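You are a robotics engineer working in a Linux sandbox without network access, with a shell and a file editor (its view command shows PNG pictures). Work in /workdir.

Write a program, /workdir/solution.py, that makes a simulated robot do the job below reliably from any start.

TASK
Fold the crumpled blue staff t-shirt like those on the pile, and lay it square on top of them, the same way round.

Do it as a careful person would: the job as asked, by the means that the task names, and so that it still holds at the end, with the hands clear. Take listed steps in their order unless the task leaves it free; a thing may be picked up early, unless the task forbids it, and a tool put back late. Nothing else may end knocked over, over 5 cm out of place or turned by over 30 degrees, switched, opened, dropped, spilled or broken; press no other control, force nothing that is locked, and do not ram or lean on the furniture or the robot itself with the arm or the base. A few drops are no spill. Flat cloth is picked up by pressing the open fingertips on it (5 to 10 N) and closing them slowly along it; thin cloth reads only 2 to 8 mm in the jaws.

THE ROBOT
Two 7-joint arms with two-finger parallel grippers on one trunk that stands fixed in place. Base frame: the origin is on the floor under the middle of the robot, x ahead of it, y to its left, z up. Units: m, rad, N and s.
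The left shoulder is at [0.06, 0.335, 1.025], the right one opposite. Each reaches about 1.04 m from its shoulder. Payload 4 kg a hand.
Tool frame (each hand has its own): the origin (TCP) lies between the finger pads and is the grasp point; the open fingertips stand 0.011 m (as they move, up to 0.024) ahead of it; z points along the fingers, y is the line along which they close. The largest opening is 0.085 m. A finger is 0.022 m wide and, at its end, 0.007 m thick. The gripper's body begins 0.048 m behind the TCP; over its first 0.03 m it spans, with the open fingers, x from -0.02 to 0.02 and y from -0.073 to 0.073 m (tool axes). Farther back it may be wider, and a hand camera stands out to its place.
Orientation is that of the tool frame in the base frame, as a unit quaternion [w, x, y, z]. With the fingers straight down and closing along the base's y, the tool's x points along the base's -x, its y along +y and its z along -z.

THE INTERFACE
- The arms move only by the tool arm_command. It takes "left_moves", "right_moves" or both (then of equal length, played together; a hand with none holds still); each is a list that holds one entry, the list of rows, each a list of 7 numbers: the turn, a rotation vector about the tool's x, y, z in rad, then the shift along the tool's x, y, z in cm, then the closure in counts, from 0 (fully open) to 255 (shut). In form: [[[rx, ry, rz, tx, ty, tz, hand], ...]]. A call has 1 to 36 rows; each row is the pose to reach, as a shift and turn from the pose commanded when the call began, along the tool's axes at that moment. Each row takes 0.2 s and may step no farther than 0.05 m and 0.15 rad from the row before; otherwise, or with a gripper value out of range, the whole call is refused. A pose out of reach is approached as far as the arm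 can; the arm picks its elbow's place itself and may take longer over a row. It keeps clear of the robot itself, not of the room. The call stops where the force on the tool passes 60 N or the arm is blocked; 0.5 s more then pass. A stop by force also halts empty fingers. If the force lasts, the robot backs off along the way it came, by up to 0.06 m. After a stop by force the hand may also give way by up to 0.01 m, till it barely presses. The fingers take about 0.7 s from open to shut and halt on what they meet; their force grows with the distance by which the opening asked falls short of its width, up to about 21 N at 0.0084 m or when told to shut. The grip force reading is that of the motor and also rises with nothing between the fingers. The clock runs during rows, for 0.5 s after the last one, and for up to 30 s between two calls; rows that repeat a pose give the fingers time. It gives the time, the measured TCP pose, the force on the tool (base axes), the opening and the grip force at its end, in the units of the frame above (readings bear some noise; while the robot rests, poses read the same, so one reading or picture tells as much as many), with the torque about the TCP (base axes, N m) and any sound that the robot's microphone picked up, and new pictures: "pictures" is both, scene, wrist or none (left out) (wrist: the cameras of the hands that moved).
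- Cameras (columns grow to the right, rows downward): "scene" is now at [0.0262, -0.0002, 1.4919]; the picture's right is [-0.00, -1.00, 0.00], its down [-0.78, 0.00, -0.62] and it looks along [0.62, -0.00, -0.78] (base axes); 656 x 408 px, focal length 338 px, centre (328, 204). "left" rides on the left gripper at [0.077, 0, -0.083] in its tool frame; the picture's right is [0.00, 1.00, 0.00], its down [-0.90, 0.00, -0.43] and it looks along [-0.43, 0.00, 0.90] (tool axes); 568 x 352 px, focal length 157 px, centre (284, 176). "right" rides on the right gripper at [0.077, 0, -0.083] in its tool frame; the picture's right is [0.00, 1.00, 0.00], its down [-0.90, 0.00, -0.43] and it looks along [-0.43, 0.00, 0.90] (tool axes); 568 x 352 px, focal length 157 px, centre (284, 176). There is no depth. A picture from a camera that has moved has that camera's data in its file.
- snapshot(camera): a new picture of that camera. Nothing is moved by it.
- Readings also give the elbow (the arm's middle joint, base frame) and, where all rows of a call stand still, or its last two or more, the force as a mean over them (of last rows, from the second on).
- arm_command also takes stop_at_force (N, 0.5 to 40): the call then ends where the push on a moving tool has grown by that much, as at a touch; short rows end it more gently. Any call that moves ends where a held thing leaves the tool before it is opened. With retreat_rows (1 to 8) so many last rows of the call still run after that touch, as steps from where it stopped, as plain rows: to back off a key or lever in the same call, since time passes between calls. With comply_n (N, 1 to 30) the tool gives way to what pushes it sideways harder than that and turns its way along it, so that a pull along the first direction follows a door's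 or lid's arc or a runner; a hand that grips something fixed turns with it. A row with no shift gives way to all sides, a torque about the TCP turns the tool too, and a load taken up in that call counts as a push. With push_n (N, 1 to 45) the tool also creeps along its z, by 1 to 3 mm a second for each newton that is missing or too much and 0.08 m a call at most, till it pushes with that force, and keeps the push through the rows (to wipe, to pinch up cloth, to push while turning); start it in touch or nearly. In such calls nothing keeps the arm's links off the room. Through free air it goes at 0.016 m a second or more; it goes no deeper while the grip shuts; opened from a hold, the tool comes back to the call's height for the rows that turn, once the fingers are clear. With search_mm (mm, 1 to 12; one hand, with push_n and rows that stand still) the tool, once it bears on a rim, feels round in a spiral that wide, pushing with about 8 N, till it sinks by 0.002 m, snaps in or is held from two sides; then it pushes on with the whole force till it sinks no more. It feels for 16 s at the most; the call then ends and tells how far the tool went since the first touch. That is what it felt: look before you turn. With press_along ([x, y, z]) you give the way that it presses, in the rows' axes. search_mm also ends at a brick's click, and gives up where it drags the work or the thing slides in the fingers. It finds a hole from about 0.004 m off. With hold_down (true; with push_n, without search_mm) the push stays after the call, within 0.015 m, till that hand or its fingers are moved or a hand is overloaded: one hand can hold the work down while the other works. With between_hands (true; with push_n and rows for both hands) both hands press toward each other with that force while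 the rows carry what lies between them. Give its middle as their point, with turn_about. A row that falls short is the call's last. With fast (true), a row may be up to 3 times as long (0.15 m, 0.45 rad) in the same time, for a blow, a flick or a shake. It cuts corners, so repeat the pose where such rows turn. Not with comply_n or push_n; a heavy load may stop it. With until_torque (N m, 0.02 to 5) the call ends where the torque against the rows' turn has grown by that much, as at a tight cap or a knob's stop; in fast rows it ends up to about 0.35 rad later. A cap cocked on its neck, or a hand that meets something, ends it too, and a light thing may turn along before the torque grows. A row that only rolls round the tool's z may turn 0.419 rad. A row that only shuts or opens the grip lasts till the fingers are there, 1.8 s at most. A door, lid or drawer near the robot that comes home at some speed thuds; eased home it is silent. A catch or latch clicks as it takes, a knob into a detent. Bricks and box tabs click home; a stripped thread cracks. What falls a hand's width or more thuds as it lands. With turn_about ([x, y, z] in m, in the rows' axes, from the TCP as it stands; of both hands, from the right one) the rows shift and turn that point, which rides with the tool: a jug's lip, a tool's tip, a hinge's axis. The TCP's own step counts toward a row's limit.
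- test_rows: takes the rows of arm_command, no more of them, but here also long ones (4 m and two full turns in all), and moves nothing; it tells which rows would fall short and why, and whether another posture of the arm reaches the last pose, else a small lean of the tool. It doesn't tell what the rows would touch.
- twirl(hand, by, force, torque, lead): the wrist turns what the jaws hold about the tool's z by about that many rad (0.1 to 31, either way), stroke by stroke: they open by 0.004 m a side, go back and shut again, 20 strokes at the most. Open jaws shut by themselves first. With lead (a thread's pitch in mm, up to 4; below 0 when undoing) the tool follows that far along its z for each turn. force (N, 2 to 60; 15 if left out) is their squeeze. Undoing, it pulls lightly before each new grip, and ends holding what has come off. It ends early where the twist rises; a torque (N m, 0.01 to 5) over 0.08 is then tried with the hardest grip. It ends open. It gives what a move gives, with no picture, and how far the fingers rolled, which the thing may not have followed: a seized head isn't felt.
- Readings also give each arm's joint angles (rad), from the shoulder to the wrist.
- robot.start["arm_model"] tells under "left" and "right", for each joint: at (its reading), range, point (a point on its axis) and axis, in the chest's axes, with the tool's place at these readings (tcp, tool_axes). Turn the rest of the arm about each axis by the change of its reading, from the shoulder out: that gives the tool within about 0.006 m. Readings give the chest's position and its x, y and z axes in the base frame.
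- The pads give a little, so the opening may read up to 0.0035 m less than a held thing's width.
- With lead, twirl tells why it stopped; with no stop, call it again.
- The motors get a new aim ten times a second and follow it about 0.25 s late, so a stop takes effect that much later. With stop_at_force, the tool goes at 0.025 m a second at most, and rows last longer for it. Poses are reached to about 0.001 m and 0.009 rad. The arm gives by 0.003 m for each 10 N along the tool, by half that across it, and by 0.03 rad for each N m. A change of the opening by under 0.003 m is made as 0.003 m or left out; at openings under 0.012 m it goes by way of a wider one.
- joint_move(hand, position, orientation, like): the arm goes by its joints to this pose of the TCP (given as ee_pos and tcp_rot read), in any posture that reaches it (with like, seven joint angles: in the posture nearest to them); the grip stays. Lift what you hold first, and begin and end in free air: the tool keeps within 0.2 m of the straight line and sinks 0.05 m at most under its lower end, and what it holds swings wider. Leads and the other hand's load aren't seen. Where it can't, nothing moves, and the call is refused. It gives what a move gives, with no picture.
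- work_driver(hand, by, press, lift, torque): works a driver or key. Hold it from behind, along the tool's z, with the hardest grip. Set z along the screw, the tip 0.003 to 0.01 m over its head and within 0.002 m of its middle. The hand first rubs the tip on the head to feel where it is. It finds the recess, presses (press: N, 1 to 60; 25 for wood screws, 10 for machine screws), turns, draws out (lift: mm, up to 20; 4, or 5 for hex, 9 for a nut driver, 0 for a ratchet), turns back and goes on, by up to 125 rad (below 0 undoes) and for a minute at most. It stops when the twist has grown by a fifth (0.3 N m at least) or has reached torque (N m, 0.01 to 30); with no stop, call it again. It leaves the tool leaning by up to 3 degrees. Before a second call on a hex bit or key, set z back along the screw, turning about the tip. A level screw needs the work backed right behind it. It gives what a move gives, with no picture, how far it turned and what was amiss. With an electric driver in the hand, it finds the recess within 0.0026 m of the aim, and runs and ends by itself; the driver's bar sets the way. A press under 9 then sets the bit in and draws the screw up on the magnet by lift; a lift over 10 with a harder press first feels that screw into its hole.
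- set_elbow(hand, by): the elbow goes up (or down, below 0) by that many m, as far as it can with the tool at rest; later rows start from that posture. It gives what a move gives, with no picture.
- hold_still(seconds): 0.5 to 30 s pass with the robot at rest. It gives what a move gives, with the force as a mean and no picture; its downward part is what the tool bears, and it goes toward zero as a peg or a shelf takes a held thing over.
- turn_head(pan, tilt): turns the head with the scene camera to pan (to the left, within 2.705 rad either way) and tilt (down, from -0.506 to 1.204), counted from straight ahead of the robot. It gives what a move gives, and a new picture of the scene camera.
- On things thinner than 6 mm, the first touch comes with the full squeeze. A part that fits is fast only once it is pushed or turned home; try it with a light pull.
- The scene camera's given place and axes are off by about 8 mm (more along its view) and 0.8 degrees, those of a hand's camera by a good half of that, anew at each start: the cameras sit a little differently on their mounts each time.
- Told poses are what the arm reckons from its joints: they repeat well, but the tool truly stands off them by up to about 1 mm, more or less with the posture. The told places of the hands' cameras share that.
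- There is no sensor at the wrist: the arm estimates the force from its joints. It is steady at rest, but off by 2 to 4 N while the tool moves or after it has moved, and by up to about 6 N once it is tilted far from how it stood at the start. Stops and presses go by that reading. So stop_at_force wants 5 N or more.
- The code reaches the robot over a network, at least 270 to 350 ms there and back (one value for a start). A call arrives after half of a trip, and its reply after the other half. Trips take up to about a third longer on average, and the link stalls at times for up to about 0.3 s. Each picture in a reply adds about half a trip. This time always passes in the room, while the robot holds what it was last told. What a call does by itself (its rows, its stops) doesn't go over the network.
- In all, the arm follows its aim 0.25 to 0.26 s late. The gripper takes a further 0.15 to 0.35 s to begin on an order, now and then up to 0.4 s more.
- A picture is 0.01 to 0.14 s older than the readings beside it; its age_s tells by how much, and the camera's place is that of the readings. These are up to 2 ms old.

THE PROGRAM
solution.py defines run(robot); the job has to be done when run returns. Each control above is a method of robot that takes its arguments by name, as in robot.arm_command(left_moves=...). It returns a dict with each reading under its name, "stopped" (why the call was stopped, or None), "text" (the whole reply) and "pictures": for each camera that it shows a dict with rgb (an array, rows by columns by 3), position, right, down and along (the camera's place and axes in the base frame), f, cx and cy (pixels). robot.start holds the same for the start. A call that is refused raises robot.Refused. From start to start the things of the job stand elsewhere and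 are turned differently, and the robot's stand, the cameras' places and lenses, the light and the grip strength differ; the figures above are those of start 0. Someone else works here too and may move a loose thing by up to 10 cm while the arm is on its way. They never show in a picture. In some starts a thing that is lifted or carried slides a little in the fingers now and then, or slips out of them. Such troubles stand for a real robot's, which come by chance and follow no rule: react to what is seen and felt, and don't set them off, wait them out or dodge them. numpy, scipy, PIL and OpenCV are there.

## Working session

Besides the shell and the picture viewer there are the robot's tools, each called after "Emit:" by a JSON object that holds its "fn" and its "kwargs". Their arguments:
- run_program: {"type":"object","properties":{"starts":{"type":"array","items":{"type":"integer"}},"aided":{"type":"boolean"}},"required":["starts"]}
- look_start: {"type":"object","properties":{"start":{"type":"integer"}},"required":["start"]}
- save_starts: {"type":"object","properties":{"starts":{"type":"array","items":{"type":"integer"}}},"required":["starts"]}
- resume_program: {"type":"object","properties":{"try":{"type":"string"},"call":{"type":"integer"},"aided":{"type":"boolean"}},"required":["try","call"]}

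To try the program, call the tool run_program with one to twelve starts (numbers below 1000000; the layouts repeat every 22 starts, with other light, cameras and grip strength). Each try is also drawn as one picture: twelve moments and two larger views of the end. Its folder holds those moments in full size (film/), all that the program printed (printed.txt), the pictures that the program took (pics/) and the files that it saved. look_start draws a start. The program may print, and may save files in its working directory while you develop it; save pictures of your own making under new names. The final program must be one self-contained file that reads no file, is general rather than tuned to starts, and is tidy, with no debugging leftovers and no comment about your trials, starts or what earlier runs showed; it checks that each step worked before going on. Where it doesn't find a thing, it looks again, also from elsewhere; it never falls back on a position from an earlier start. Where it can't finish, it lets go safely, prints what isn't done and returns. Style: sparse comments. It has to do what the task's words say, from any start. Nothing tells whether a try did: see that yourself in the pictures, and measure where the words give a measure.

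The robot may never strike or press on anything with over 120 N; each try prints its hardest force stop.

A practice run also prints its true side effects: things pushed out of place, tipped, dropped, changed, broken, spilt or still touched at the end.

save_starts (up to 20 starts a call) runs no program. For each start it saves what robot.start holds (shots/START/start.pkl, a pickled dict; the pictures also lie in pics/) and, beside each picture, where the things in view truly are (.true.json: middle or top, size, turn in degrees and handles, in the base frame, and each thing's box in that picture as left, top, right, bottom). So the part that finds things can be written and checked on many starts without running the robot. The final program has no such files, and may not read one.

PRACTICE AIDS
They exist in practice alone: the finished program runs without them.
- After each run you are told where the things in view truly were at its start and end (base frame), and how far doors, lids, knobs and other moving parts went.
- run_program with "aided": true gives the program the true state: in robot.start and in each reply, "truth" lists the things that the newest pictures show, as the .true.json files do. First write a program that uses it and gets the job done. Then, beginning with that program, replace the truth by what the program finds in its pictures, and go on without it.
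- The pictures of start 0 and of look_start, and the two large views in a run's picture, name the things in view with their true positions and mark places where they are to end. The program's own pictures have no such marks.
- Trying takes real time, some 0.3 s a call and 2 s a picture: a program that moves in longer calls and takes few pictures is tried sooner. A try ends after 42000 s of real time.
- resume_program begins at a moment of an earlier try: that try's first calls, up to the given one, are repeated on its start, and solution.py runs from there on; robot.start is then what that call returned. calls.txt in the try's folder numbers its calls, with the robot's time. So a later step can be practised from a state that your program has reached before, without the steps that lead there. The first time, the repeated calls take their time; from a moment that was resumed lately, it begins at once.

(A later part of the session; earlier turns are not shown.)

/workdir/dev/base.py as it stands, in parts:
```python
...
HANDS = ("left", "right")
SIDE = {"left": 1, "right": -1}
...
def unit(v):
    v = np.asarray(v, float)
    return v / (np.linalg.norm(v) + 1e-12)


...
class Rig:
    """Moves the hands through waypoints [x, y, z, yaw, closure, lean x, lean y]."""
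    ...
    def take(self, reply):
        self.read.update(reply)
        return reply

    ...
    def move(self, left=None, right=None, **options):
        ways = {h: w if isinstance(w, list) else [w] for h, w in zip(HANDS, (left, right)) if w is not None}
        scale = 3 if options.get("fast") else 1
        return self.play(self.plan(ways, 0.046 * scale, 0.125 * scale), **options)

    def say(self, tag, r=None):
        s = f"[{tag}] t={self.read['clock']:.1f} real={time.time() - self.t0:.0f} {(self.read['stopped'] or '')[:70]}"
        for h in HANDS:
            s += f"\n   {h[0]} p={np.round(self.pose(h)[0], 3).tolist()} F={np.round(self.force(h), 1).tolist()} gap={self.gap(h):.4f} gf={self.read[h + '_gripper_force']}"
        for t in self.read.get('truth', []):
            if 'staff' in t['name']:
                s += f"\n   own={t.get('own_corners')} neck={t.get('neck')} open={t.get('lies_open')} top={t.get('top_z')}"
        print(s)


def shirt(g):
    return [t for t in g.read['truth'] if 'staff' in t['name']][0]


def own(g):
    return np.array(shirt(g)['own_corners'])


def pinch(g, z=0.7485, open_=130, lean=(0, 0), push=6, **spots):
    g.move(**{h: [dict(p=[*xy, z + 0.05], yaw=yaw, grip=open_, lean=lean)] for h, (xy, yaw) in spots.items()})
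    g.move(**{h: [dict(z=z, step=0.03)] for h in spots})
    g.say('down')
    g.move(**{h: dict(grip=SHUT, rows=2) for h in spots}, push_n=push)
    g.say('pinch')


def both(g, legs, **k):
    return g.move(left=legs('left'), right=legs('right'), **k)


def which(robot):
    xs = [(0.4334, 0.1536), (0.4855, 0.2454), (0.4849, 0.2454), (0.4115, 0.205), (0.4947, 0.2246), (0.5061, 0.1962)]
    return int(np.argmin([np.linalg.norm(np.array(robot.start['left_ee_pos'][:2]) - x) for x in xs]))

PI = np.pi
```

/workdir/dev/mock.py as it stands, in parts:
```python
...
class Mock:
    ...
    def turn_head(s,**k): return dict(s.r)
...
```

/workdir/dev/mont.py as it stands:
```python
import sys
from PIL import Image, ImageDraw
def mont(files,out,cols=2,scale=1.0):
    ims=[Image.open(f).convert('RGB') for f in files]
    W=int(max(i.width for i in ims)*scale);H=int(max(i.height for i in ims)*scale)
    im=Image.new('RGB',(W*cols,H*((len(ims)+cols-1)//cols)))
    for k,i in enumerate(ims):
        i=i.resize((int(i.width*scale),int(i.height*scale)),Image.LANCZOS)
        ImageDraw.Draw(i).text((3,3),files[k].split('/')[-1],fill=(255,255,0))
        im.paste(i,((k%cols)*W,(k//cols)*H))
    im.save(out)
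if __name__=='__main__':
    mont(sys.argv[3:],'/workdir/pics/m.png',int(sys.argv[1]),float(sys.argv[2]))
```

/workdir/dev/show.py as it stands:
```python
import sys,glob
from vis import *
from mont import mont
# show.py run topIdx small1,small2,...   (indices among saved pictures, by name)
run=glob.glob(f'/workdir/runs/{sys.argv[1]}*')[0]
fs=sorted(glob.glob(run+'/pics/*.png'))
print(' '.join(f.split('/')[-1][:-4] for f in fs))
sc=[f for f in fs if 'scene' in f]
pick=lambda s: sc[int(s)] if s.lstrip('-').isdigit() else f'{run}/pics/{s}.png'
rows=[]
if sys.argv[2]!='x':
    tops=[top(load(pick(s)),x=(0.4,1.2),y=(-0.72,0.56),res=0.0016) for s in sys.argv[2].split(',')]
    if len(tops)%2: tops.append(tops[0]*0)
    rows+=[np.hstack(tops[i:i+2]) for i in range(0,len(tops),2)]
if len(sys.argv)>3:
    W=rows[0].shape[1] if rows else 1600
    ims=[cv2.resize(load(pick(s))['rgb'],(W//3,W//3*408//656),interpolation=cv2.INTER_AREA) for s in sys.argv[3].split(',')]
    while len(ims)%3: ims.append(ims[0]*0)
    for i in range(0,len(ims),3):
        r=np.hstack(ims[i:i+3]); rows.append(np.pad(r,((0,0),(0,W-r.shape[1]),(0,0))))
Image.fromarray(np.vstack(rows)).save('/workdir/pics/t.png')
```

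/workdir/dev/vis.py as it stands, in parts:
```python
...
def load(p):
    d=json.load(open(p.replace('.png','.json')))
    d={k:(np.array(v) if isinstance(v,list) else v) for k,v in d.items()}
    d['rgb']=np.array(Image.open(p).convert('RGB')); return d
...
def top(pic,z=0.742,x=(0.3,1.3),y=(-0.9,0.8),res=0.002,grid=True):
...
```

View /workdir/pics/t.png

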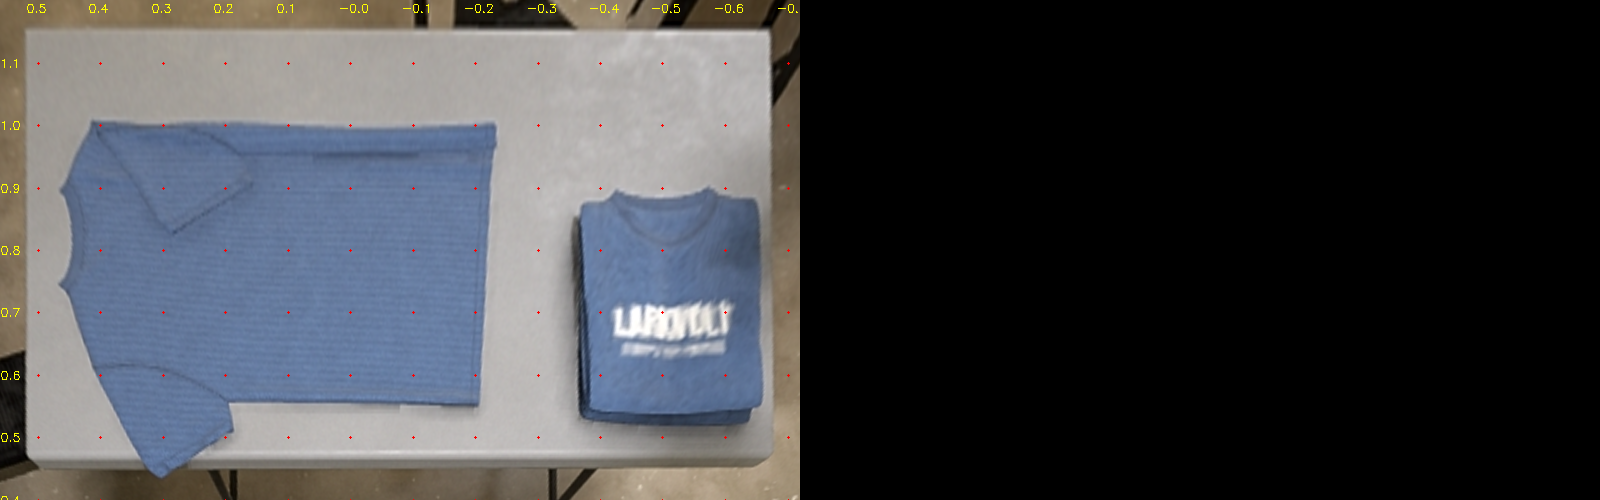

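```bash
cd /workdir; cat dev/e4.py; cat runs/006_start0/printed.txt | cut -c1-220; cd dev; python3 - <<'E'
from vis import *
import glob
a=top(load('/workdir/shots/0/pics/000_scene.png'),x=(0.4,1.2),y=(-0.72,0.56),res=0.0016)
fs=sorted(glob.glob('/workdir/runs/006_start0/pics/*scene.png')); print(fs)
b=top(load(fs[-1]),x=(0.4,1.2),y=(-0.72,0.56),res=0.0016)
Image.fromarray(np.hstack([a,b])).save('/workdir/pics/t.png')
E
```

```text
def run(robot):
    g = Rig(robot)
    c = own(g)[:, :2]
    if which(robot) == 0:
        g.move(left=dict(p=[*c[2], 0.95], yaw=PI), right=dict(p=[*c[1], 0.95], yaw=-PI + 0.6))
        pinch(g, left=(c[2] + [0.012, 0], PI), right=(c[1] + [0.012, -0.012], -PI + 0.6))
        g.move(right=[dict(p=[0.65, -0.2, 0.88]), dict(p=[0.82, -0.22, 0.82]), dict(grip=60, rows=3), dict(z=0.9)], pictures='scene')
        g.say('opened')
        c = own(g)[:, :2]
        pinch(g, right=(c[1] + [0.012, -0.008], -PI + 0.6), pictures='both')
        g.move(left=[dict(p=[0.55, 0.25, 1.0]), dict(p=[0.45, 0.33, 1.3])], right=[dict(p=[0.55, -0.15, 1.0], yaw=-PI), dict(p=[0.45, -0.17, 1.3])], pictures='scene')
        g.say('up')
        g.move(left=dict(dp=[0, 0.1, 0], step=0.01), right=dict(dp=[0, -0.1, 0]), stop_at_force=5, pictures='both')
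        g.say('stretched')
        g.move(left=dict(dp=[0, -0.01, 0]), right=dict(dp=[0, 0.01, 0]))
        yl, yr = g.at['left'][1], g.at['right'][1]
        g.move(left=[dict(p=[0.42, yl, 1.05]), dict(p=[0.7, yl, 0.9]), dict(p=[1.02, yl, 0.80])],
               right=[dict(p=[0.42, yr, 1.05]), dict(p=[0.62, yr, 0.9]), dict(p=[0.88, yr - 0.0, 0.79])], pictures='scene')
        g.say('laid')
        g.move(left=[dict(grip=60, rows=3), dict(dp=[-0.03, 0, 0.12]), dict(p=[0.6, 0.6, 1.05])], right=[dict(grip=60, rows=3), dict(dp=[0, 0, 0.12]), dict(p=[0.6, -0.6, 1.05])], pictures='both')
        g.say('end')
    else:
        g.move(left=dict(p=[*c[2], 0.95], yaw=PI), right=dict(p=[0.55, -0.35, 0.95], yaw=-PI))
        pinch(g, left=(c[2] + [0.012, 0], PI))
        robot.turn_head(pan=0, tilt=0.55)
        g.move(left=[dict(p=[0.62, 0.15, 1.1]), dict(p=[0.62, 0.15, 1.72])], pictures='scene')
        g.say('up')
        g.take(robot.hold_still(seconds=1))
        g.take(robot.snapshot(camera='scene'))
        g.say('hang')
        g.move(left=[dict(p=[0.62, -0.15, 1.62]), dict(p=[0.62, 0.2, 1.15]), dict(p=[0.62, 0.62, 0.95])], pictures='scene')
        g.say('dragged')
        c = own(g)[:, :2]
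        k = np.argmin(c[:, 1])
        pinch(g, right=(c[k] + [0, 0.015], -PI / 2), pictures='both')
        robot.turn_head(pan=0, tilt=0.85)
        g.move(left=[dict(p=[0.45, 0.48, 1.25])], right=[dict(p=[0.45, -0.32, 1.25], yaw=-PI)], pictures='scene')
        g.say('up')
        g.move(left=dict(dp=[0, 0.1, 0], step=0.01), right=dict(dp=[0, -0.1, 0]), stop_at_force=5, pictures='both')
        g.say('stretched')
        g.move(left=dict(dp=[0, -0.01, 0]), right=dict(dp=[0, 0.01, 0]))
        yl, yr = g.at['left'][1] + 0.05, g.at['right'][1] + 0.05
        g.move(left=[dict(p=[0.42, yl, 1.05]), dict(p=[0.7, yl, 0.9]), dict(p=[1.0, yl, 0.84])],
               right=[dict(p=[0.42, yr, 1.05]), dict(p=[0.7, yr, 0.9]), dict(p=[1.0, yr, 0.84])], pictures='both')
        g.say('laid')
[pinch] t=15.2 real=173 
   l p=[0.52, 0.158, 0.769] F=[0.1, 1.5, 7.1] gap=0.0056 gf=13.8
   r p=[0.559, -0.09, 0.772] F=[0.5, -0.3, 6.6] gap=0.0088 gf=4.9
   own=[[0.544, -0.054, 0.746], [0.55, -0.081, 0.741], [0.507, 0.157, 0.744], [0.589, 0.281, 0.747]] neck=[0.721, 0.218, 0.745] open=0.26 top=0.801
[opened] t=19.6 real=285 
   l p=[0.52, 0.158, 0.769] F=[-1.4, 3.1, 8.5] gap=0.0056 gf=14.0
   r p=[0.818, -0.221, 0.897] F=[-0.1, -0.3, 0.5] gap=0.0648 gf=0.0
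   own=[[0.816, -0.152, 0.747], [0.547, -0.09, 0.743], [0.507, 0.157, 0.744], [0.576, 0.151, 0.782]] neck=[0.726, 0.213, 0.745] open=0.35 top=0.815
[pinch] t=25.1 real=426 
   l p=[0.52, 0.158, 0.769] F=[-0.3, 3.5, 7.6] gap=0.0056 gf=14.3
   r p=[0.558, -0.099, 0.766] F=[-1.3, 0.0, 7.3] gap=0.0032 gf=18.5
   own=[[0.816, -0.152, 0.747], [0.555, -0.1, 0.742], [0.507, 0.157, 0.744], [0.576, 0.151, 0.782]] neck=[0.726, 0.213, 0.745] open=0.34 top=0.815
[up] t=29.1 real=513 
   l p=[0.448, 0.329, 1.297] F=[1.6, -3.9, -1.7] gap=0.0056 gf=14.1
   r p=[0.448, -0.167, 1.298] F=[-1.2, 5.5, -0.8] gap=0.0032 gf=19.0
   own=[[0.482, -0.147, 0.825], [0.452, -0.163, 1.274], [0.443, 0.327, 1.269], [0.483, 0.248, 0.741]] neck=[0.498, 0.355, 0.959] open=0.11 top=1.309
[stretched] t=30.9 real=544 stopped in row 2 (right hand): the force on the tool changed by as muc
   l p=[0.447, 0.335, 1.298] F=[0.5, -4.1, -1.4] gap=0.0056 gf=14.5
   r p=[0.446, -0.172, 1.299] F=[-1.8, 8.0, 0.7] gap=0.0036 gf=19.9
   own=[[0.459, -0.143, 0.829], [0.451, -0.168, 1.275], [0.442, 0.333, 1.27], [0.434, 0.222, 0.681]] neck=[0.487, 0.351, 0.96] open=0.09 top=1.309
[laid] t=38.0 real=659 
   l p=[1.024, 0.32, 0.802] F=[-0.3, -5.2, -0.3] gap=0.0056 gf=14.1
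   r p=[0.883, -0.171, 0.793] F=[-0.2, 8.3, 1.8] gap=0.0036 gf=19.2
   own=[[0.494, -0.073, 0.75], [0.892, -0.169, 0.771], [1.038, 0.318, 0.777], [0.464, 0.362, 0.737]] neck=[0.794, 0.427, 0.742] open=0.75 top=0.822
[end] t=44.6 real=715 
   l p=[0.602, 0.604, 1.049] F=[0.4, 1.7, -0.3] gap=0.0652 gf=0.1
   r p=[0.592, -0.601, 1.05] F=[0.0, 0.4, -0.6] gap=0.0652 gf=0.0
   own=[[0.493, -0.074, 0.749], [0.942, -0.173, 0.754], [1.08, 0.309, 0.755], [0.467, 0.363, 0.738]] neck=[0.797, 0.426, 0.742] open=0.79 top=0.781
['/workdir/runs/006_start0/pics/000_scene.png', '/workdir/runs/006_start0/pics/006_scene.png', '/workdir/runs/006_start0/pics/008_scene.png', '/workdir/runs/006_start0/pics/009_scene.png', '/workdir/runs/006_start0/pics/010_scene.png', '/workdir/runs/006_start0/pics/012_scene.png', '/workdir/runs/006_start0/pics/013_scene.png']
```

View /workdir/pics/t.png

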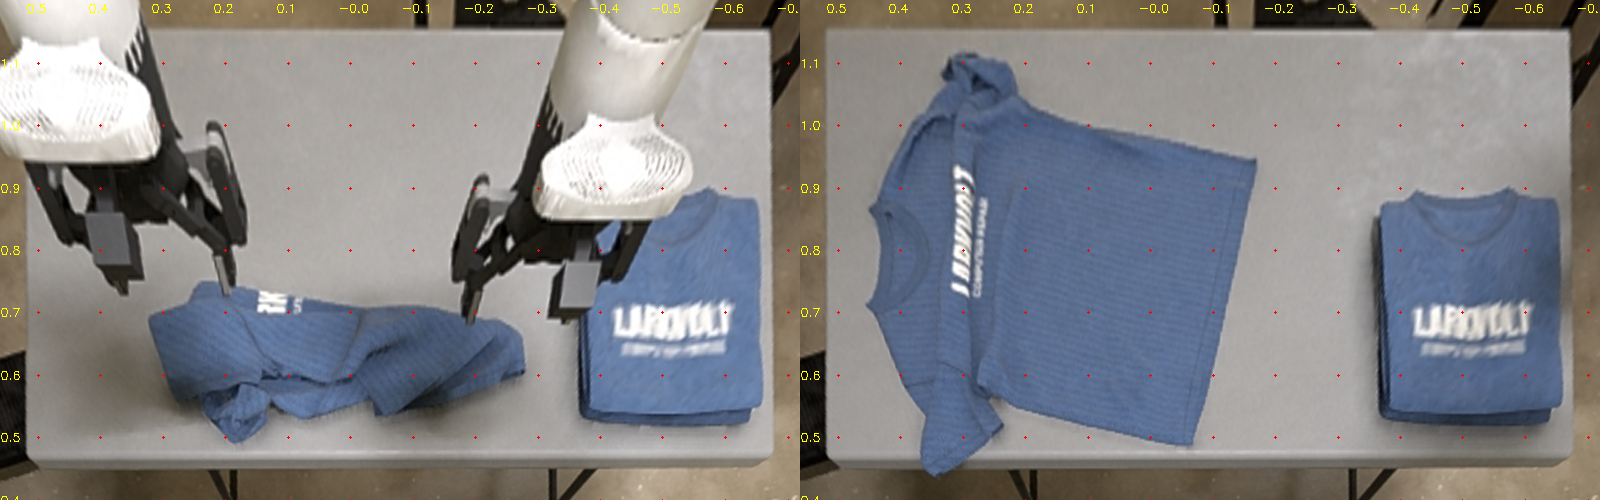

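View /workdir/runs/006_start0/film.png

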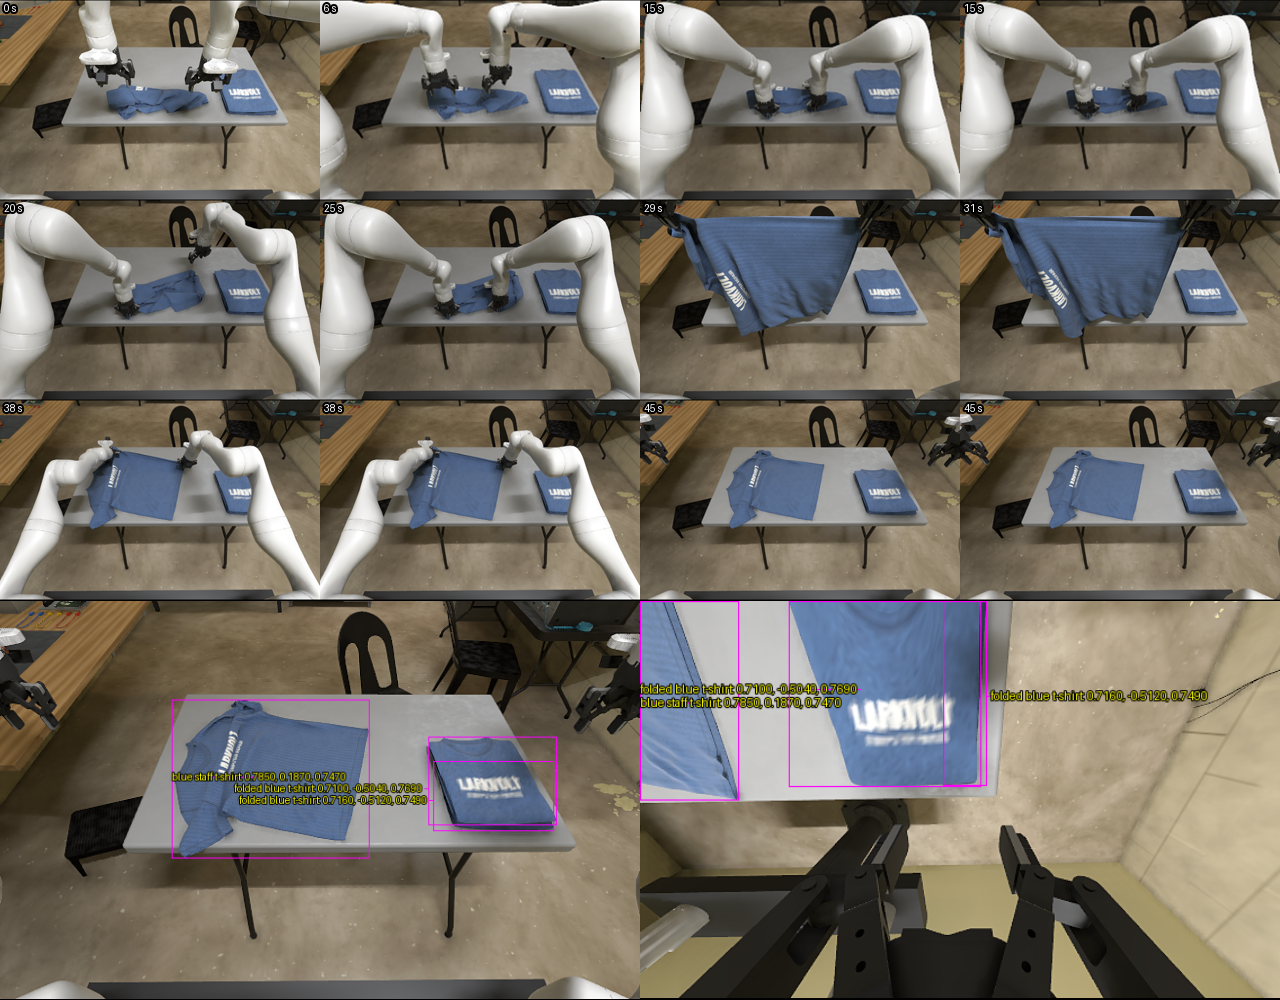

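```bash
cd /workdir; cat > dev/e12.py <<'E'

def run(robot):
    g = Rig(robot)
    c = own(g)[:, :2]
    e = unit(c[1] - c[0]); u = np.array([-e[1], e[0]]); a = np.arctan2(e[1], e[0])
    mid = c[:2].mean(0) + 0.32 * u
    near, far = mid - 0.165 * e, mid + 0.165 * e
    g.move(left=dict(p=[*far, 0.9], yaw=PI + a), right=dict(p=[*near, 0.9], yaw=a))
    pinch(g, left=(far, PI + a), right=(near, a))
    g.move(left=[dict(dp=[0, 0, 0.03]), dict(p=[0.925, 0.36, 1.15], yaw=PI)], right=[dict(dp=[0, 0, 0.03]), dict(p=[0.61, 0.36, 1.15], yaw=0)], pictures='scene')
    g.say('up')
    g.move(left=dict(dp=[0.012, 0, 0], step=0.004), right=dict(dp=[-0.012, 0, 0]), stop_at_force=5, pictures='both')
    g.say('stretched')
    X = {'left': g.at['left'][0] - 0.001, 'right': g.at['right'][0] + 0.001}
    both(g, lambda h: [dict(p=[X[h], 0.41, 1.135]), dict(p=[X[h], 0.385, 1.09], step=0.03), dict(p=[X[h], 0.07, 0.795]), dict(p=[X[h], 0.01, 0.756], step=0.03)])
    g.say('laid')
    both(g, lambda h: [dict(grip=150), dict(dp=[0, -0.025, 0.01]), dict(dp=[0, 0, 0.1]), dict(p=[0.5, 0.55 * SIDE[h], 1.0])], pictures='scene')
    g.say('cross')
    c = own(g)[:, :2]
    xm = shirt(g)['neck'][0]
    P = {'left': np.array([xm - 0.137, c[:2, 1].mean() - 0.03]), 'right': np.array([xm - 0.137, 0.04])}
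    g.move(left=dict(p=[*P['left'], 0.9], yaw=PI / 2), right=dict(p=[*P['right'], 0.9], yaw=-PI / 2))
    pinch(g, z=0.752, open_=80, push=10, left=(P['left'], PI / 2), right=(P['right'], -PI / 2))
    both(g, lambda h: [dict(dp=[0.01, 0, 0.03]), dict(dp=[0.09, 0, 0.14])], pictures='both')
    g.say('lifted')
    both(g, lambda h: [dict(p=[0.96, P[h][1] - 0.1, 1.27])], pictures='both')
    g.say('up')
    both(g, lambda h: dict(dp=[0, 0.008 * SIDE[h], 0], step=0.004), stop_at_force=5)
    g.say('stretched')
    y = {h: g.at[h][1] - 0.001 * SIDE[h] for h in HANDS}
    both(g, lambda h: [dict(p=[1.03, y[h], 1.255]), dict(p=[1.015, y[h], 1.205]), dict(p=[0.58, y[h], 0.8]), dict(p=[0.525, y[h], 0.76], step=0.03)])
    g.say('laid')
    both(g, lambda h: [dict(grip=120), dict(dp=[-0.025, 0.01 * SIDE[h], 0.01]), dict(dp=[0, 0, 0.1]), dict(p=[0.5, 0.55 * SIDE[h], 1.0])], pictures='scene')
    g.say('A')
E
cat dev/base.py dev/e12.py > solution.py; python3 dev/mock.py 0 | grep -c REFUSED
```

```text
0
```

Emit:
{"fn": "resume_program", "kwargs": {"try": "006_start0", "call": 11, "aided": true}}

```text
start 0: the program ran to its end; ended at 123 s after 17 calls; force stops 0; side effects: none; picture: runs/016_start0/film.png
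truly, at the start (base frame, m): blue staff t-shirt middle [0.627, 0.056, 0.761], its own corners (two of the hem, then the upper outer ends) [[0.542, -0.045, 0.742], [0.545, -0.078, 0.742], [0.507, 0.159, 0.742], [0.59, 0.282, 0.747]], the middle of its top edge [0.721, 0.218, 0.745], 27% lying open
truly, at the end (base frame, m): blue staff t-shirt middle [0.705, 0.039, 0.748], its own corners (two of the hem, then the upper outer ends) [[0.559, 0.196, 0.742], [0.883, 0.178, 0.742], [1.01, 0.14, 0.741], [0.635, 0.049, 0.75]], the middle of its top edge [0.641, 0.213, 0.745], 45% lying open; folded blue t-shirt middle [0.71, -0.504, 0.769], turned -89.0 degrees; folded blue t-shirt middle [0.716, -0.512, 0.749], turned -91.0 degrees
0.241, 0.748], [0.499, 0.193, 0.741]] neck=[0.731, 0.31, 0.745] open=0.48 top=0.777
[cross] t=86.8 real=368 
   l p=[0.499, 0.55, 0.998] F=[-0.3, 2.1, 0.8] gap=0.0348 gf=0.1
   r p=[0.499, -0.549, 1.0] F=[0.1, -0.5, 1.7] gap=0.0348 gf=0.1
   own=[[0.54, 0.294, 0.742], [0.927, 0.251, 0.742], [1.078, 0.24, 0.748], [0.499, 0.192, 0.741]] neck=[0.731, 0.31, 0.745] open=0.5 top=0.774
[down] t=94.8 real=378 
   l p=[0.592, 0.242, 0.75] F=[-0.6, 2.2, -0.8] gap=0.0584 gf=0.1
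   r p=[0.592, 0.039, 0.748] F=[0.1, -0.1, 2.5] gap=0.0588 gf=0.9
   own=[[0.54, 0.294, 0.742], [0.927, 0.251, 0.742], [1.078, 0.24, 0.748], [0.499, 0.192, 0.741]] neck=[0.731, 0.31, 0.745] open=0.5 top=0.773
[pinch] t=101.7 real=501 
   l p=[0.594, 0.241, 0.752] F=[1.8, 2.2, 9.8] gap=0.0076 gf=13.9
   r p=[0.595, 0.04, 0.752] F=[-0.2, 0.8, 9.9] gap=0.0084 gf=7.0
   own=[[0.558, 0.288, 0.742], [0.913, 0.25, 0.741], [1.071, 0.234, 0.749], [0.512, 0.19, 0.741]] neck=[0.712, 0.308, 0.745] open=0.47 top=0.781
[lifted] t=104.3 real=549 
   l p=[0.693, 0.244, 0.914] F=[0.0, 1.5, -2.1] gap=0.0072 gf=12.0
   r p=[0.694, 0.039, 0.913] F=[-0.2, 0.9, 0.6] gap=0.0072 gf=4.6
   own=[[0.68, 0.294, 0.88], [0.913, 0.25, 0.741], [1.071, 0.234, 0.749], [0.675, 0.156, 0.764]] neck=[0.734, 0.309, 0.794] open=0.34 top=0.937
[up] t=108.2 real=607 
   l p=[0.961, 0.145, 1.261] F=[1.3, 3.6, -0.4] gap=0.0064 gf=11.0
   r p=[0.962, -0.059, 1.258] F=[1.4, -1.1, 0.5] gap=0.0072 gf=4.4
   own=[[0.98, 0.186, 1.218], [0.993, 0.167, 0.849], [1.043, 0.126, 0.781], [0.948, 0.057, 1.109]] neck=[0.998, 0.201, 1.145] open=0.11 top=1.279
[stretched] t=110.1 real=633 
   l p=[0.961, 0.151, 1.261] F=[1.1, 1.1, 1.0] gap=0.0064 gf=11.3
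   r p=[0.961, -0.065, 1.259] F=[0.2, 2.5, -0.4] gap=0.0072 gf=5.2
   own=[[0.978, 0.191, 1.217], [0.945, 0.166, 0.85], [0.988, 0.124, 0.776], [0.951, 0.057, 1.111]] neck=[0.997, 0.204, 1.142] open=0.08 top=1.277
[laid] t=116.2 real=728 
   l p=[0.525, 0.15, 0.757] F=[2.1, 0.4, 6.9] gap=0.0064 gf=10.8
   r p=[0.524, -0.067, 0.758] F=[1.0, 3.0, 9.4] gap=0.0080 gf=6.5
   own=[[0.548, 0.203, 0.742], [0.885, 0.178, 0.742], [1.012, 0.14, 0.741], [0.633, 0.052, 0.751]] neck=[0.642, 0.214, 0.745] open=0.44 top=0.779
[A] t=122.5 real=779 
   l p=[0.499, 0.55, 0.993] F=[0.7, 2.0, 0.2] gap=0.0452 gf=0.2
   r p=[0.498, -0.549, 0.996] F=[-1.2, -0.2, -0.4] gap=0.0452 gf=0.1
   own=[[0.559, 0.196, 0.742], [0.883, 0.178, 0.742], [1.01, 0.14, 0.741], [0.635, 0.049, 0.75]] neck=[0.641, 0.213, 0.745] open=0.45 top=0.775
```

```bash
cd /workdir; head -24 runs/016_start0/printed.txt | cut -c1-200; cd dev; python3 show.py 016 2,-1 0,1,3,4
```

```text
[down] t=57.2 real=23 
   l p=[0.949, 0.153, 0.753] F=[-0.3, 2.7, 6.0] gap=0.0424 gf=0.4
   r p=[0.629, 0.224, 0.753] F=[-2.2, 0.7, 6.2] gap=0.0428 gf=1.1
   own=[[0.492, -0.074, 0.749], [0.942, -0.173, 0.754], [1.08, 0.309, 0.755], [0.467, 0.363, 0.738]] neck=[0.797, 0.426, 0.742] open=0.79 top=0.781
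[pinch] t=68.1 real=164 
   l p=[0.949, 0.154, 0.754] F=[2.0, 2.4, 8.5] gap=0.0040 gf=20.5
   r p=[0.629, 0.226, 0.754] F=[-2.3, 1.5, 7.0] gap=0.0068 gf=9.8
   own=[[0.495, -0.063, 0.75], [0.947, -0.16, 0.754], [1.08, 0.309, 0.755], [0.468, 0.364, 0.739]] neck=[0.797, 0.427, 0.742] open=0.78 top=0.78
[up] t=71.3 real=213 
   l p=[0.924, 0.359, 1.142] F=[0.3, 4.2, 0.2] gap=0.0040 gf=21.3
   r p=[0.613, 0.361, 1.142] F=[0.7, -0.3, -0.3] gap=0.0044 gf=20.3
   own=[[0.557, 0.337, 0.817], [0.963, 0.294, 0.829], [0.962, 0.422, 0.894], [0.561, 0.354, 0.925]] neck=[0.743, 0.391, 0.822] open=0.12 top=1.15
[stretched] t=74.0 real=248 
   l p=[0.937, 0.36, 1.146] F=[0.8, 3.4, 0.6] gap=0.0040 gf=20.8
   r p=[0.601, 0.36, 1.142] F=[2.6, 1.0, 0.6] gap=0.0044 gf=21.6
   own=[[0.554, 0.339, 0.816], [0.969, 0.282, 0.836], [0.955, 0.417, 0.897], [0.535, 0.363, 0.926]] neck=[0.745, 0.37, 0.826] open=0.1 top=1.152
[laid] t=78.8 real=316 
   l p=[0.937, 0.01, 0.759] F=[-1.5, 4.2, 8.8] gap=0.0040 gf=20.9
   r p=[0.598, 0.009, 0.756] F=[-0.1, 3.3, 9.5] gap=0.0036 gf=20.7
   own=[[0.54, 0.295, 0.742], [0.927, 0.251, 0.742], [1.077, 0.241, 0.748], [0.499, 0.193, 0.741]] neck=[0.731, 0.31, 0.745] open=0.48 top=0.777
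[cross] t=86.8 real=368 
   l p=[0.499, 0.55, 0.998] F=[-0.3, 2.1, 0.8] gap=0.0348 gf=0.1
   r p=[0.499, -0.549, 1.0] F=[0.1, -0.5, 1.7] gap=0.0348 gf=0.1
   own=[[0.54, 0.294, 0.742], [0.927, 0.251, 0.742], [1.078, 0.24, 0.748], [0.499, 0.192, 0.741]] neck=[0.731, 0.31, 0.745] open=0.5 top=0.774
018_left 018_right 018_scene 025_scene 026_left 026_right 026_scene 028_scene 035_left 035_right 035_scene 036_left 036_right 036_scene 040_scene
```

View /workdir/runs/016_start0/film.png

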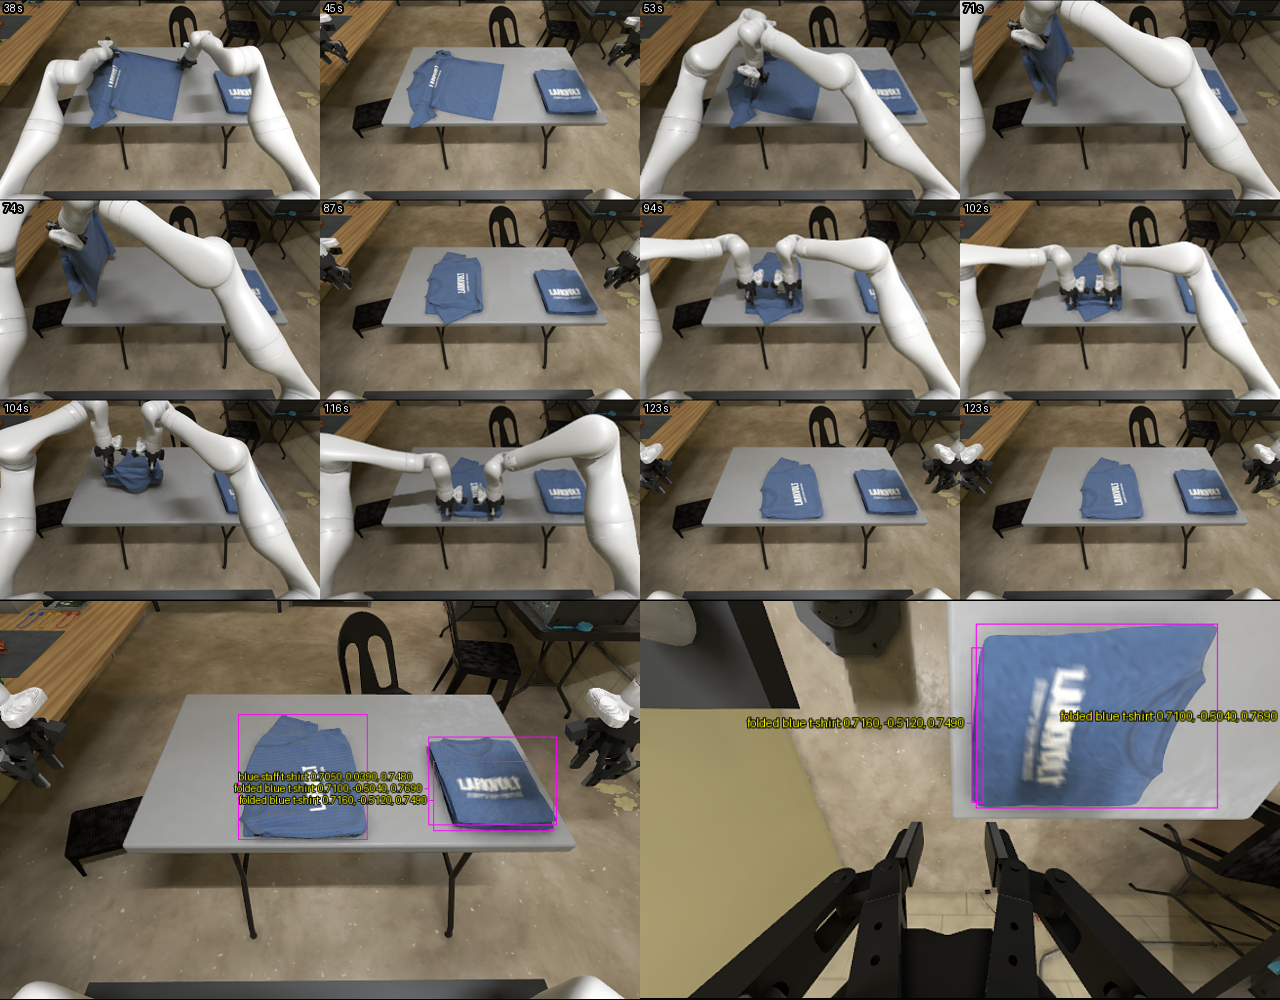

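```bash
cd /workdir/dev; python3 show.py 016 3,-1 026_left,026_right,035_left,035_right,036_left,036_scene
```

```text
018_left 018_right 018_scene 025_scene 026_left 026_right 026_scene 028_scene 035_left 035_right 035_scene 036_left 036_right 036_scene 040_scene
```

View /workdir/pics/t.png

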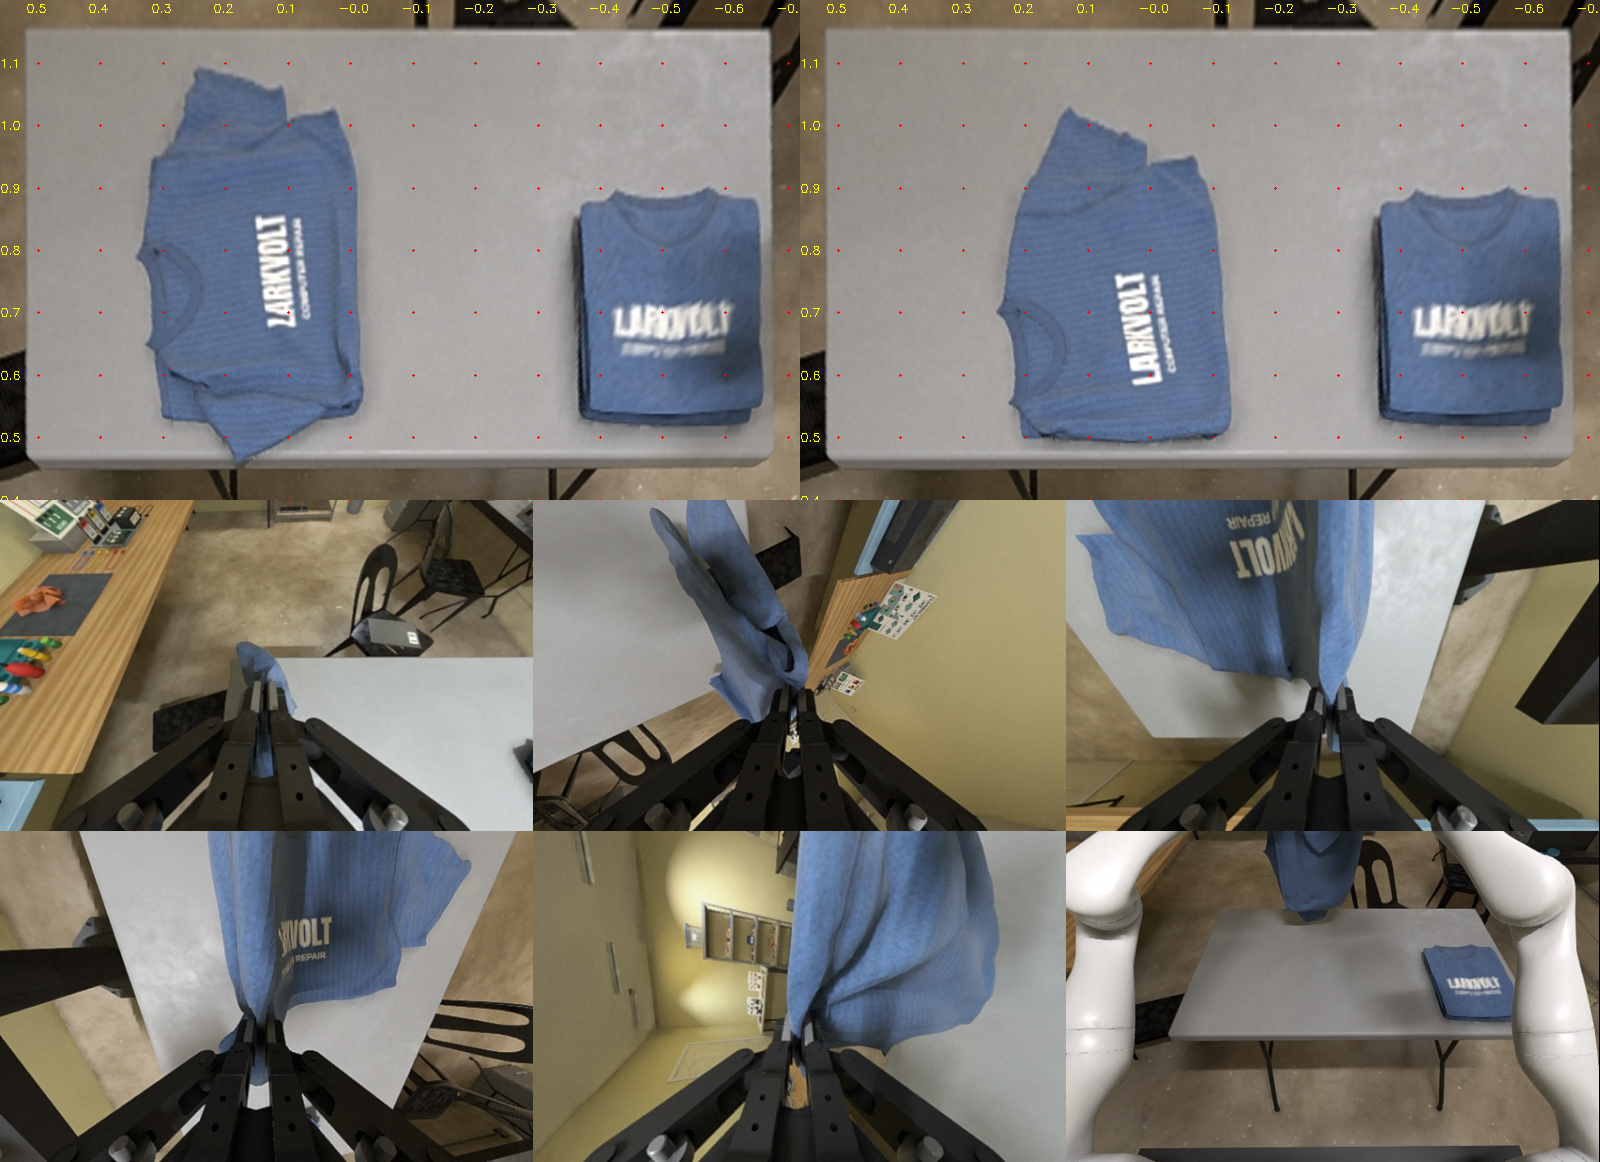

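```bash
cd /workdir
ls runs; ls runs/00[1-5]*/pics | head -60; cd dev; python3 - <<'E'
from vis import *
ims=[]
for s in (3,5,8,11):
    p=load(f'/workdir/shots/{s}/pics/000_scene.png')
    t=[t for t in json.load(open(f'/workdir/shots/{s}/pics/000_scene.true.json'))['things'] if 'staff' in t['name']][0]
    c=np.array(t['own_corners']); m=c.mean(0)
    x=(m[0]-.12,m[0]+.28); y=(m[1]-.42,m[1]+.3); res=0.0009
    im=top(p,z=0.75,x=x,y=y,res=res)
    for k,q in enumerate(list(c)+[t['neck']]):
        cv2.putText(im,'01234'[k],(int((y[1]-q[1])/res)-4,int((x[1]-q[0])/res)+4),0,0.5,(255,0,0),1)
    ims.append(im[:440,:795])
Image.fromarray(np.vstack([np.hstack(ims[:2]),np.hstack(ims[2:])])).save('/workdir/pics/t.png')
E
```

```text
002_start1
003_start0
004_start0
005_start0
005_start1
005_start2
006_start0
006_start1
007_start0
008_start0
009_start0
010_start0
011_start0
012_start0
013_start0
014_start0
015_start0
016_start0
runs/002_start1/pics:
000_left.json
000_left.png
000_right.json
000_right.png
000_scene.json
000_scene.png

runs/003_start0/pics:
000_left.json
000_left.png
000_right.json
000_right.png
000_scene.json
000_scene.png
001_left.json
001_left.png
001_right.json
001_right.png
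001_scene.json
001_scene.png
005_right.json
005_right.png
006_left.json
006_left.png
006_right.json
006_right.png
008_left.json
008_left.png
008_right.json
008_right.png
008_scene.json
008_scene.png

runs/004_start0/pics:
000_left.json
000_left.png
000_right.json
000_right.png
000_scene.json
000_scene.png
002_left.json
002_left.png
004_left.json
004_left.png
006_left.json
006_left.png
006_scene.json
006_scene.png
007_scene.json
007_scene.png
008_scene.json
008_scene.png
009_scene.json
009_scene.png
011_scene.json
011_scene.png

runs/005_start0/pics:
000_left.json
```

View /workdir/pics/t.png

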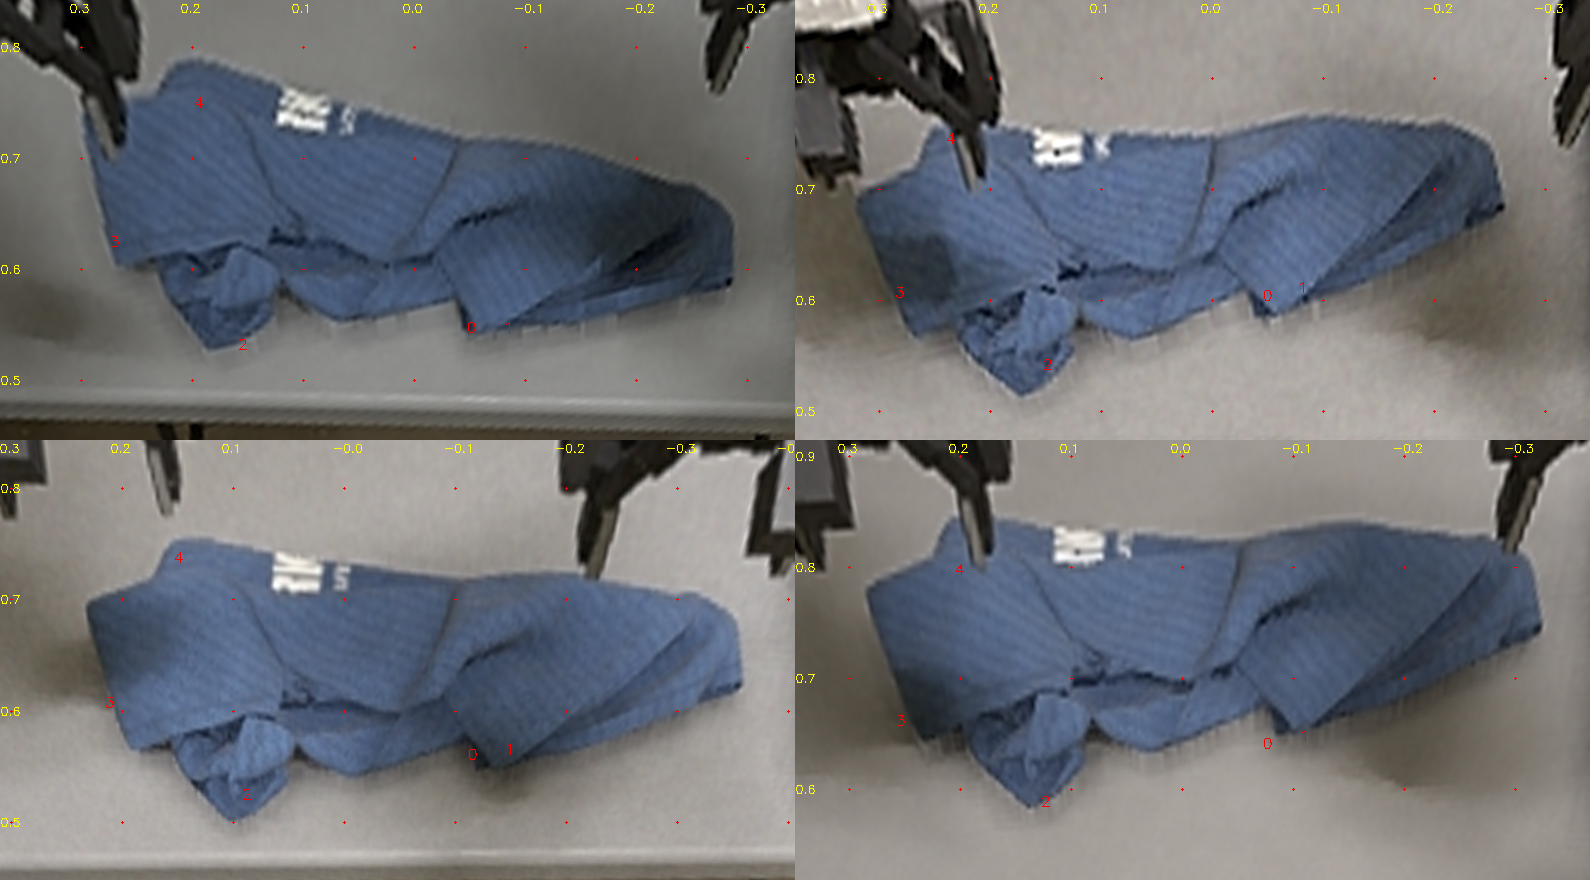

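```bash
cd /workdir; cat > dev/e13.py <<'E'

def heap_frame(g):
    ref = np.array([[0.542, -0.045], [0.545, -0.078], [0.507, 0.159], [0.59, 0.282], [0.721, 0.218]])
    now = np.vstack([own(g)[:, :2], shirt(g)['neck'][:2]])
    a, b = (ref - ref.mean(0)) @ [1, 1j], (now - now.mean(0)) @ [1, 1j]
    r = np.vdot(a, b); r /= abs(r)
    def f(p):
        q = ((np.array(p) - ref.mean(0)) @ [1, 1j]) * r
        return np.array([q.real, q.imag]) + now.mean(0)
    return f, np.angle(r)


def run(robot):
    g = Rig(robot)
    k = which(robot)
    g.take(robot.turn_head(pan=-0.05, tilt=0.9))
    g.move(left=dict(p=[0.55, 0.45, 0.8], yaw=PI, grip=255), right=dict(p=[0.88, -0.22, 0.8], yaw=-PI, grip=255), pictures='both')
    g.say('cal1')
    g.move(left=dict(p=[0.9, 0.3, 0.8]), right=dict(p=[0.6, -0.32, 0.83]), pictures='both')
    g.say('cal2')
    f, a = heap_frame(g)
    L, R = (f([0.682, 0.293]), f([0.625, -0.262])) if k == 0 else (f([0.595, 0.258]), f([0.562, -0.058]))
    g.move(left=[dict(z=0.88), dict(p=[*L, 0.88], yaw=PI / 2 + a, grip=130)], right=[dict(z=0.88), dict(p=[*R, 0.88], yaw=-PI / 2 + a, grip=130)], pictures='wrist')
    pinch(g, z=0.752, left=(L, PI / 2 + a), right=(R, -PI / 2 + a))
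    d = np.linalg.norm(L - R) / 2
    g.move(left=[dict(dp=[0, 0, 0.03]), dict(p=[0.56, 0.1 + d, 1.27], yaw=PI / 2)], right=[dict(dp=[0, 0, 0.03]), dict(p=[0.56, 0.1 - d, 1.27], yaw=-PI / 2)], pictures='scene')
    g.say('up')
    g.move(left=dict(dp=[0, 0.39 - d, 0], step=0.01), right=dict(dp=[0, d - 0.39, 0]), stop_at_force=5, pictures='scene')
    g.say('stretched')
    y = {h: g.at[h][1] - 0.004 * SIDE[h] for h in HANDS}
    both(g, lambda h: [dict(p=[0.45, y[h], 1.22]), dict(p=[0.46, y[h], 1.12]), dict(p=[0.72, y[h], 0.90]), dict(p=[0.98, y[h], 0.80]), dict(p=[1.0, y[h], 0.765], step=0.03)])
    g.say('laid')
    both(g, lambda h: [dict(grip=130), dict(dp=[0.01, 0.02 * SIDE[h], 0.04]), dict(dp=[-0.05, 0, 0.1]), dict(p=[0.55, 0.1 + 0.55 * SIDE[h], 1.1])], pictures='both')
    g.say('end')
E
cat dev/base.py dev/e13.py > solution.py; python3 dev/mock.py 0 1 | grep -c REFUSED
```

```text
0
```

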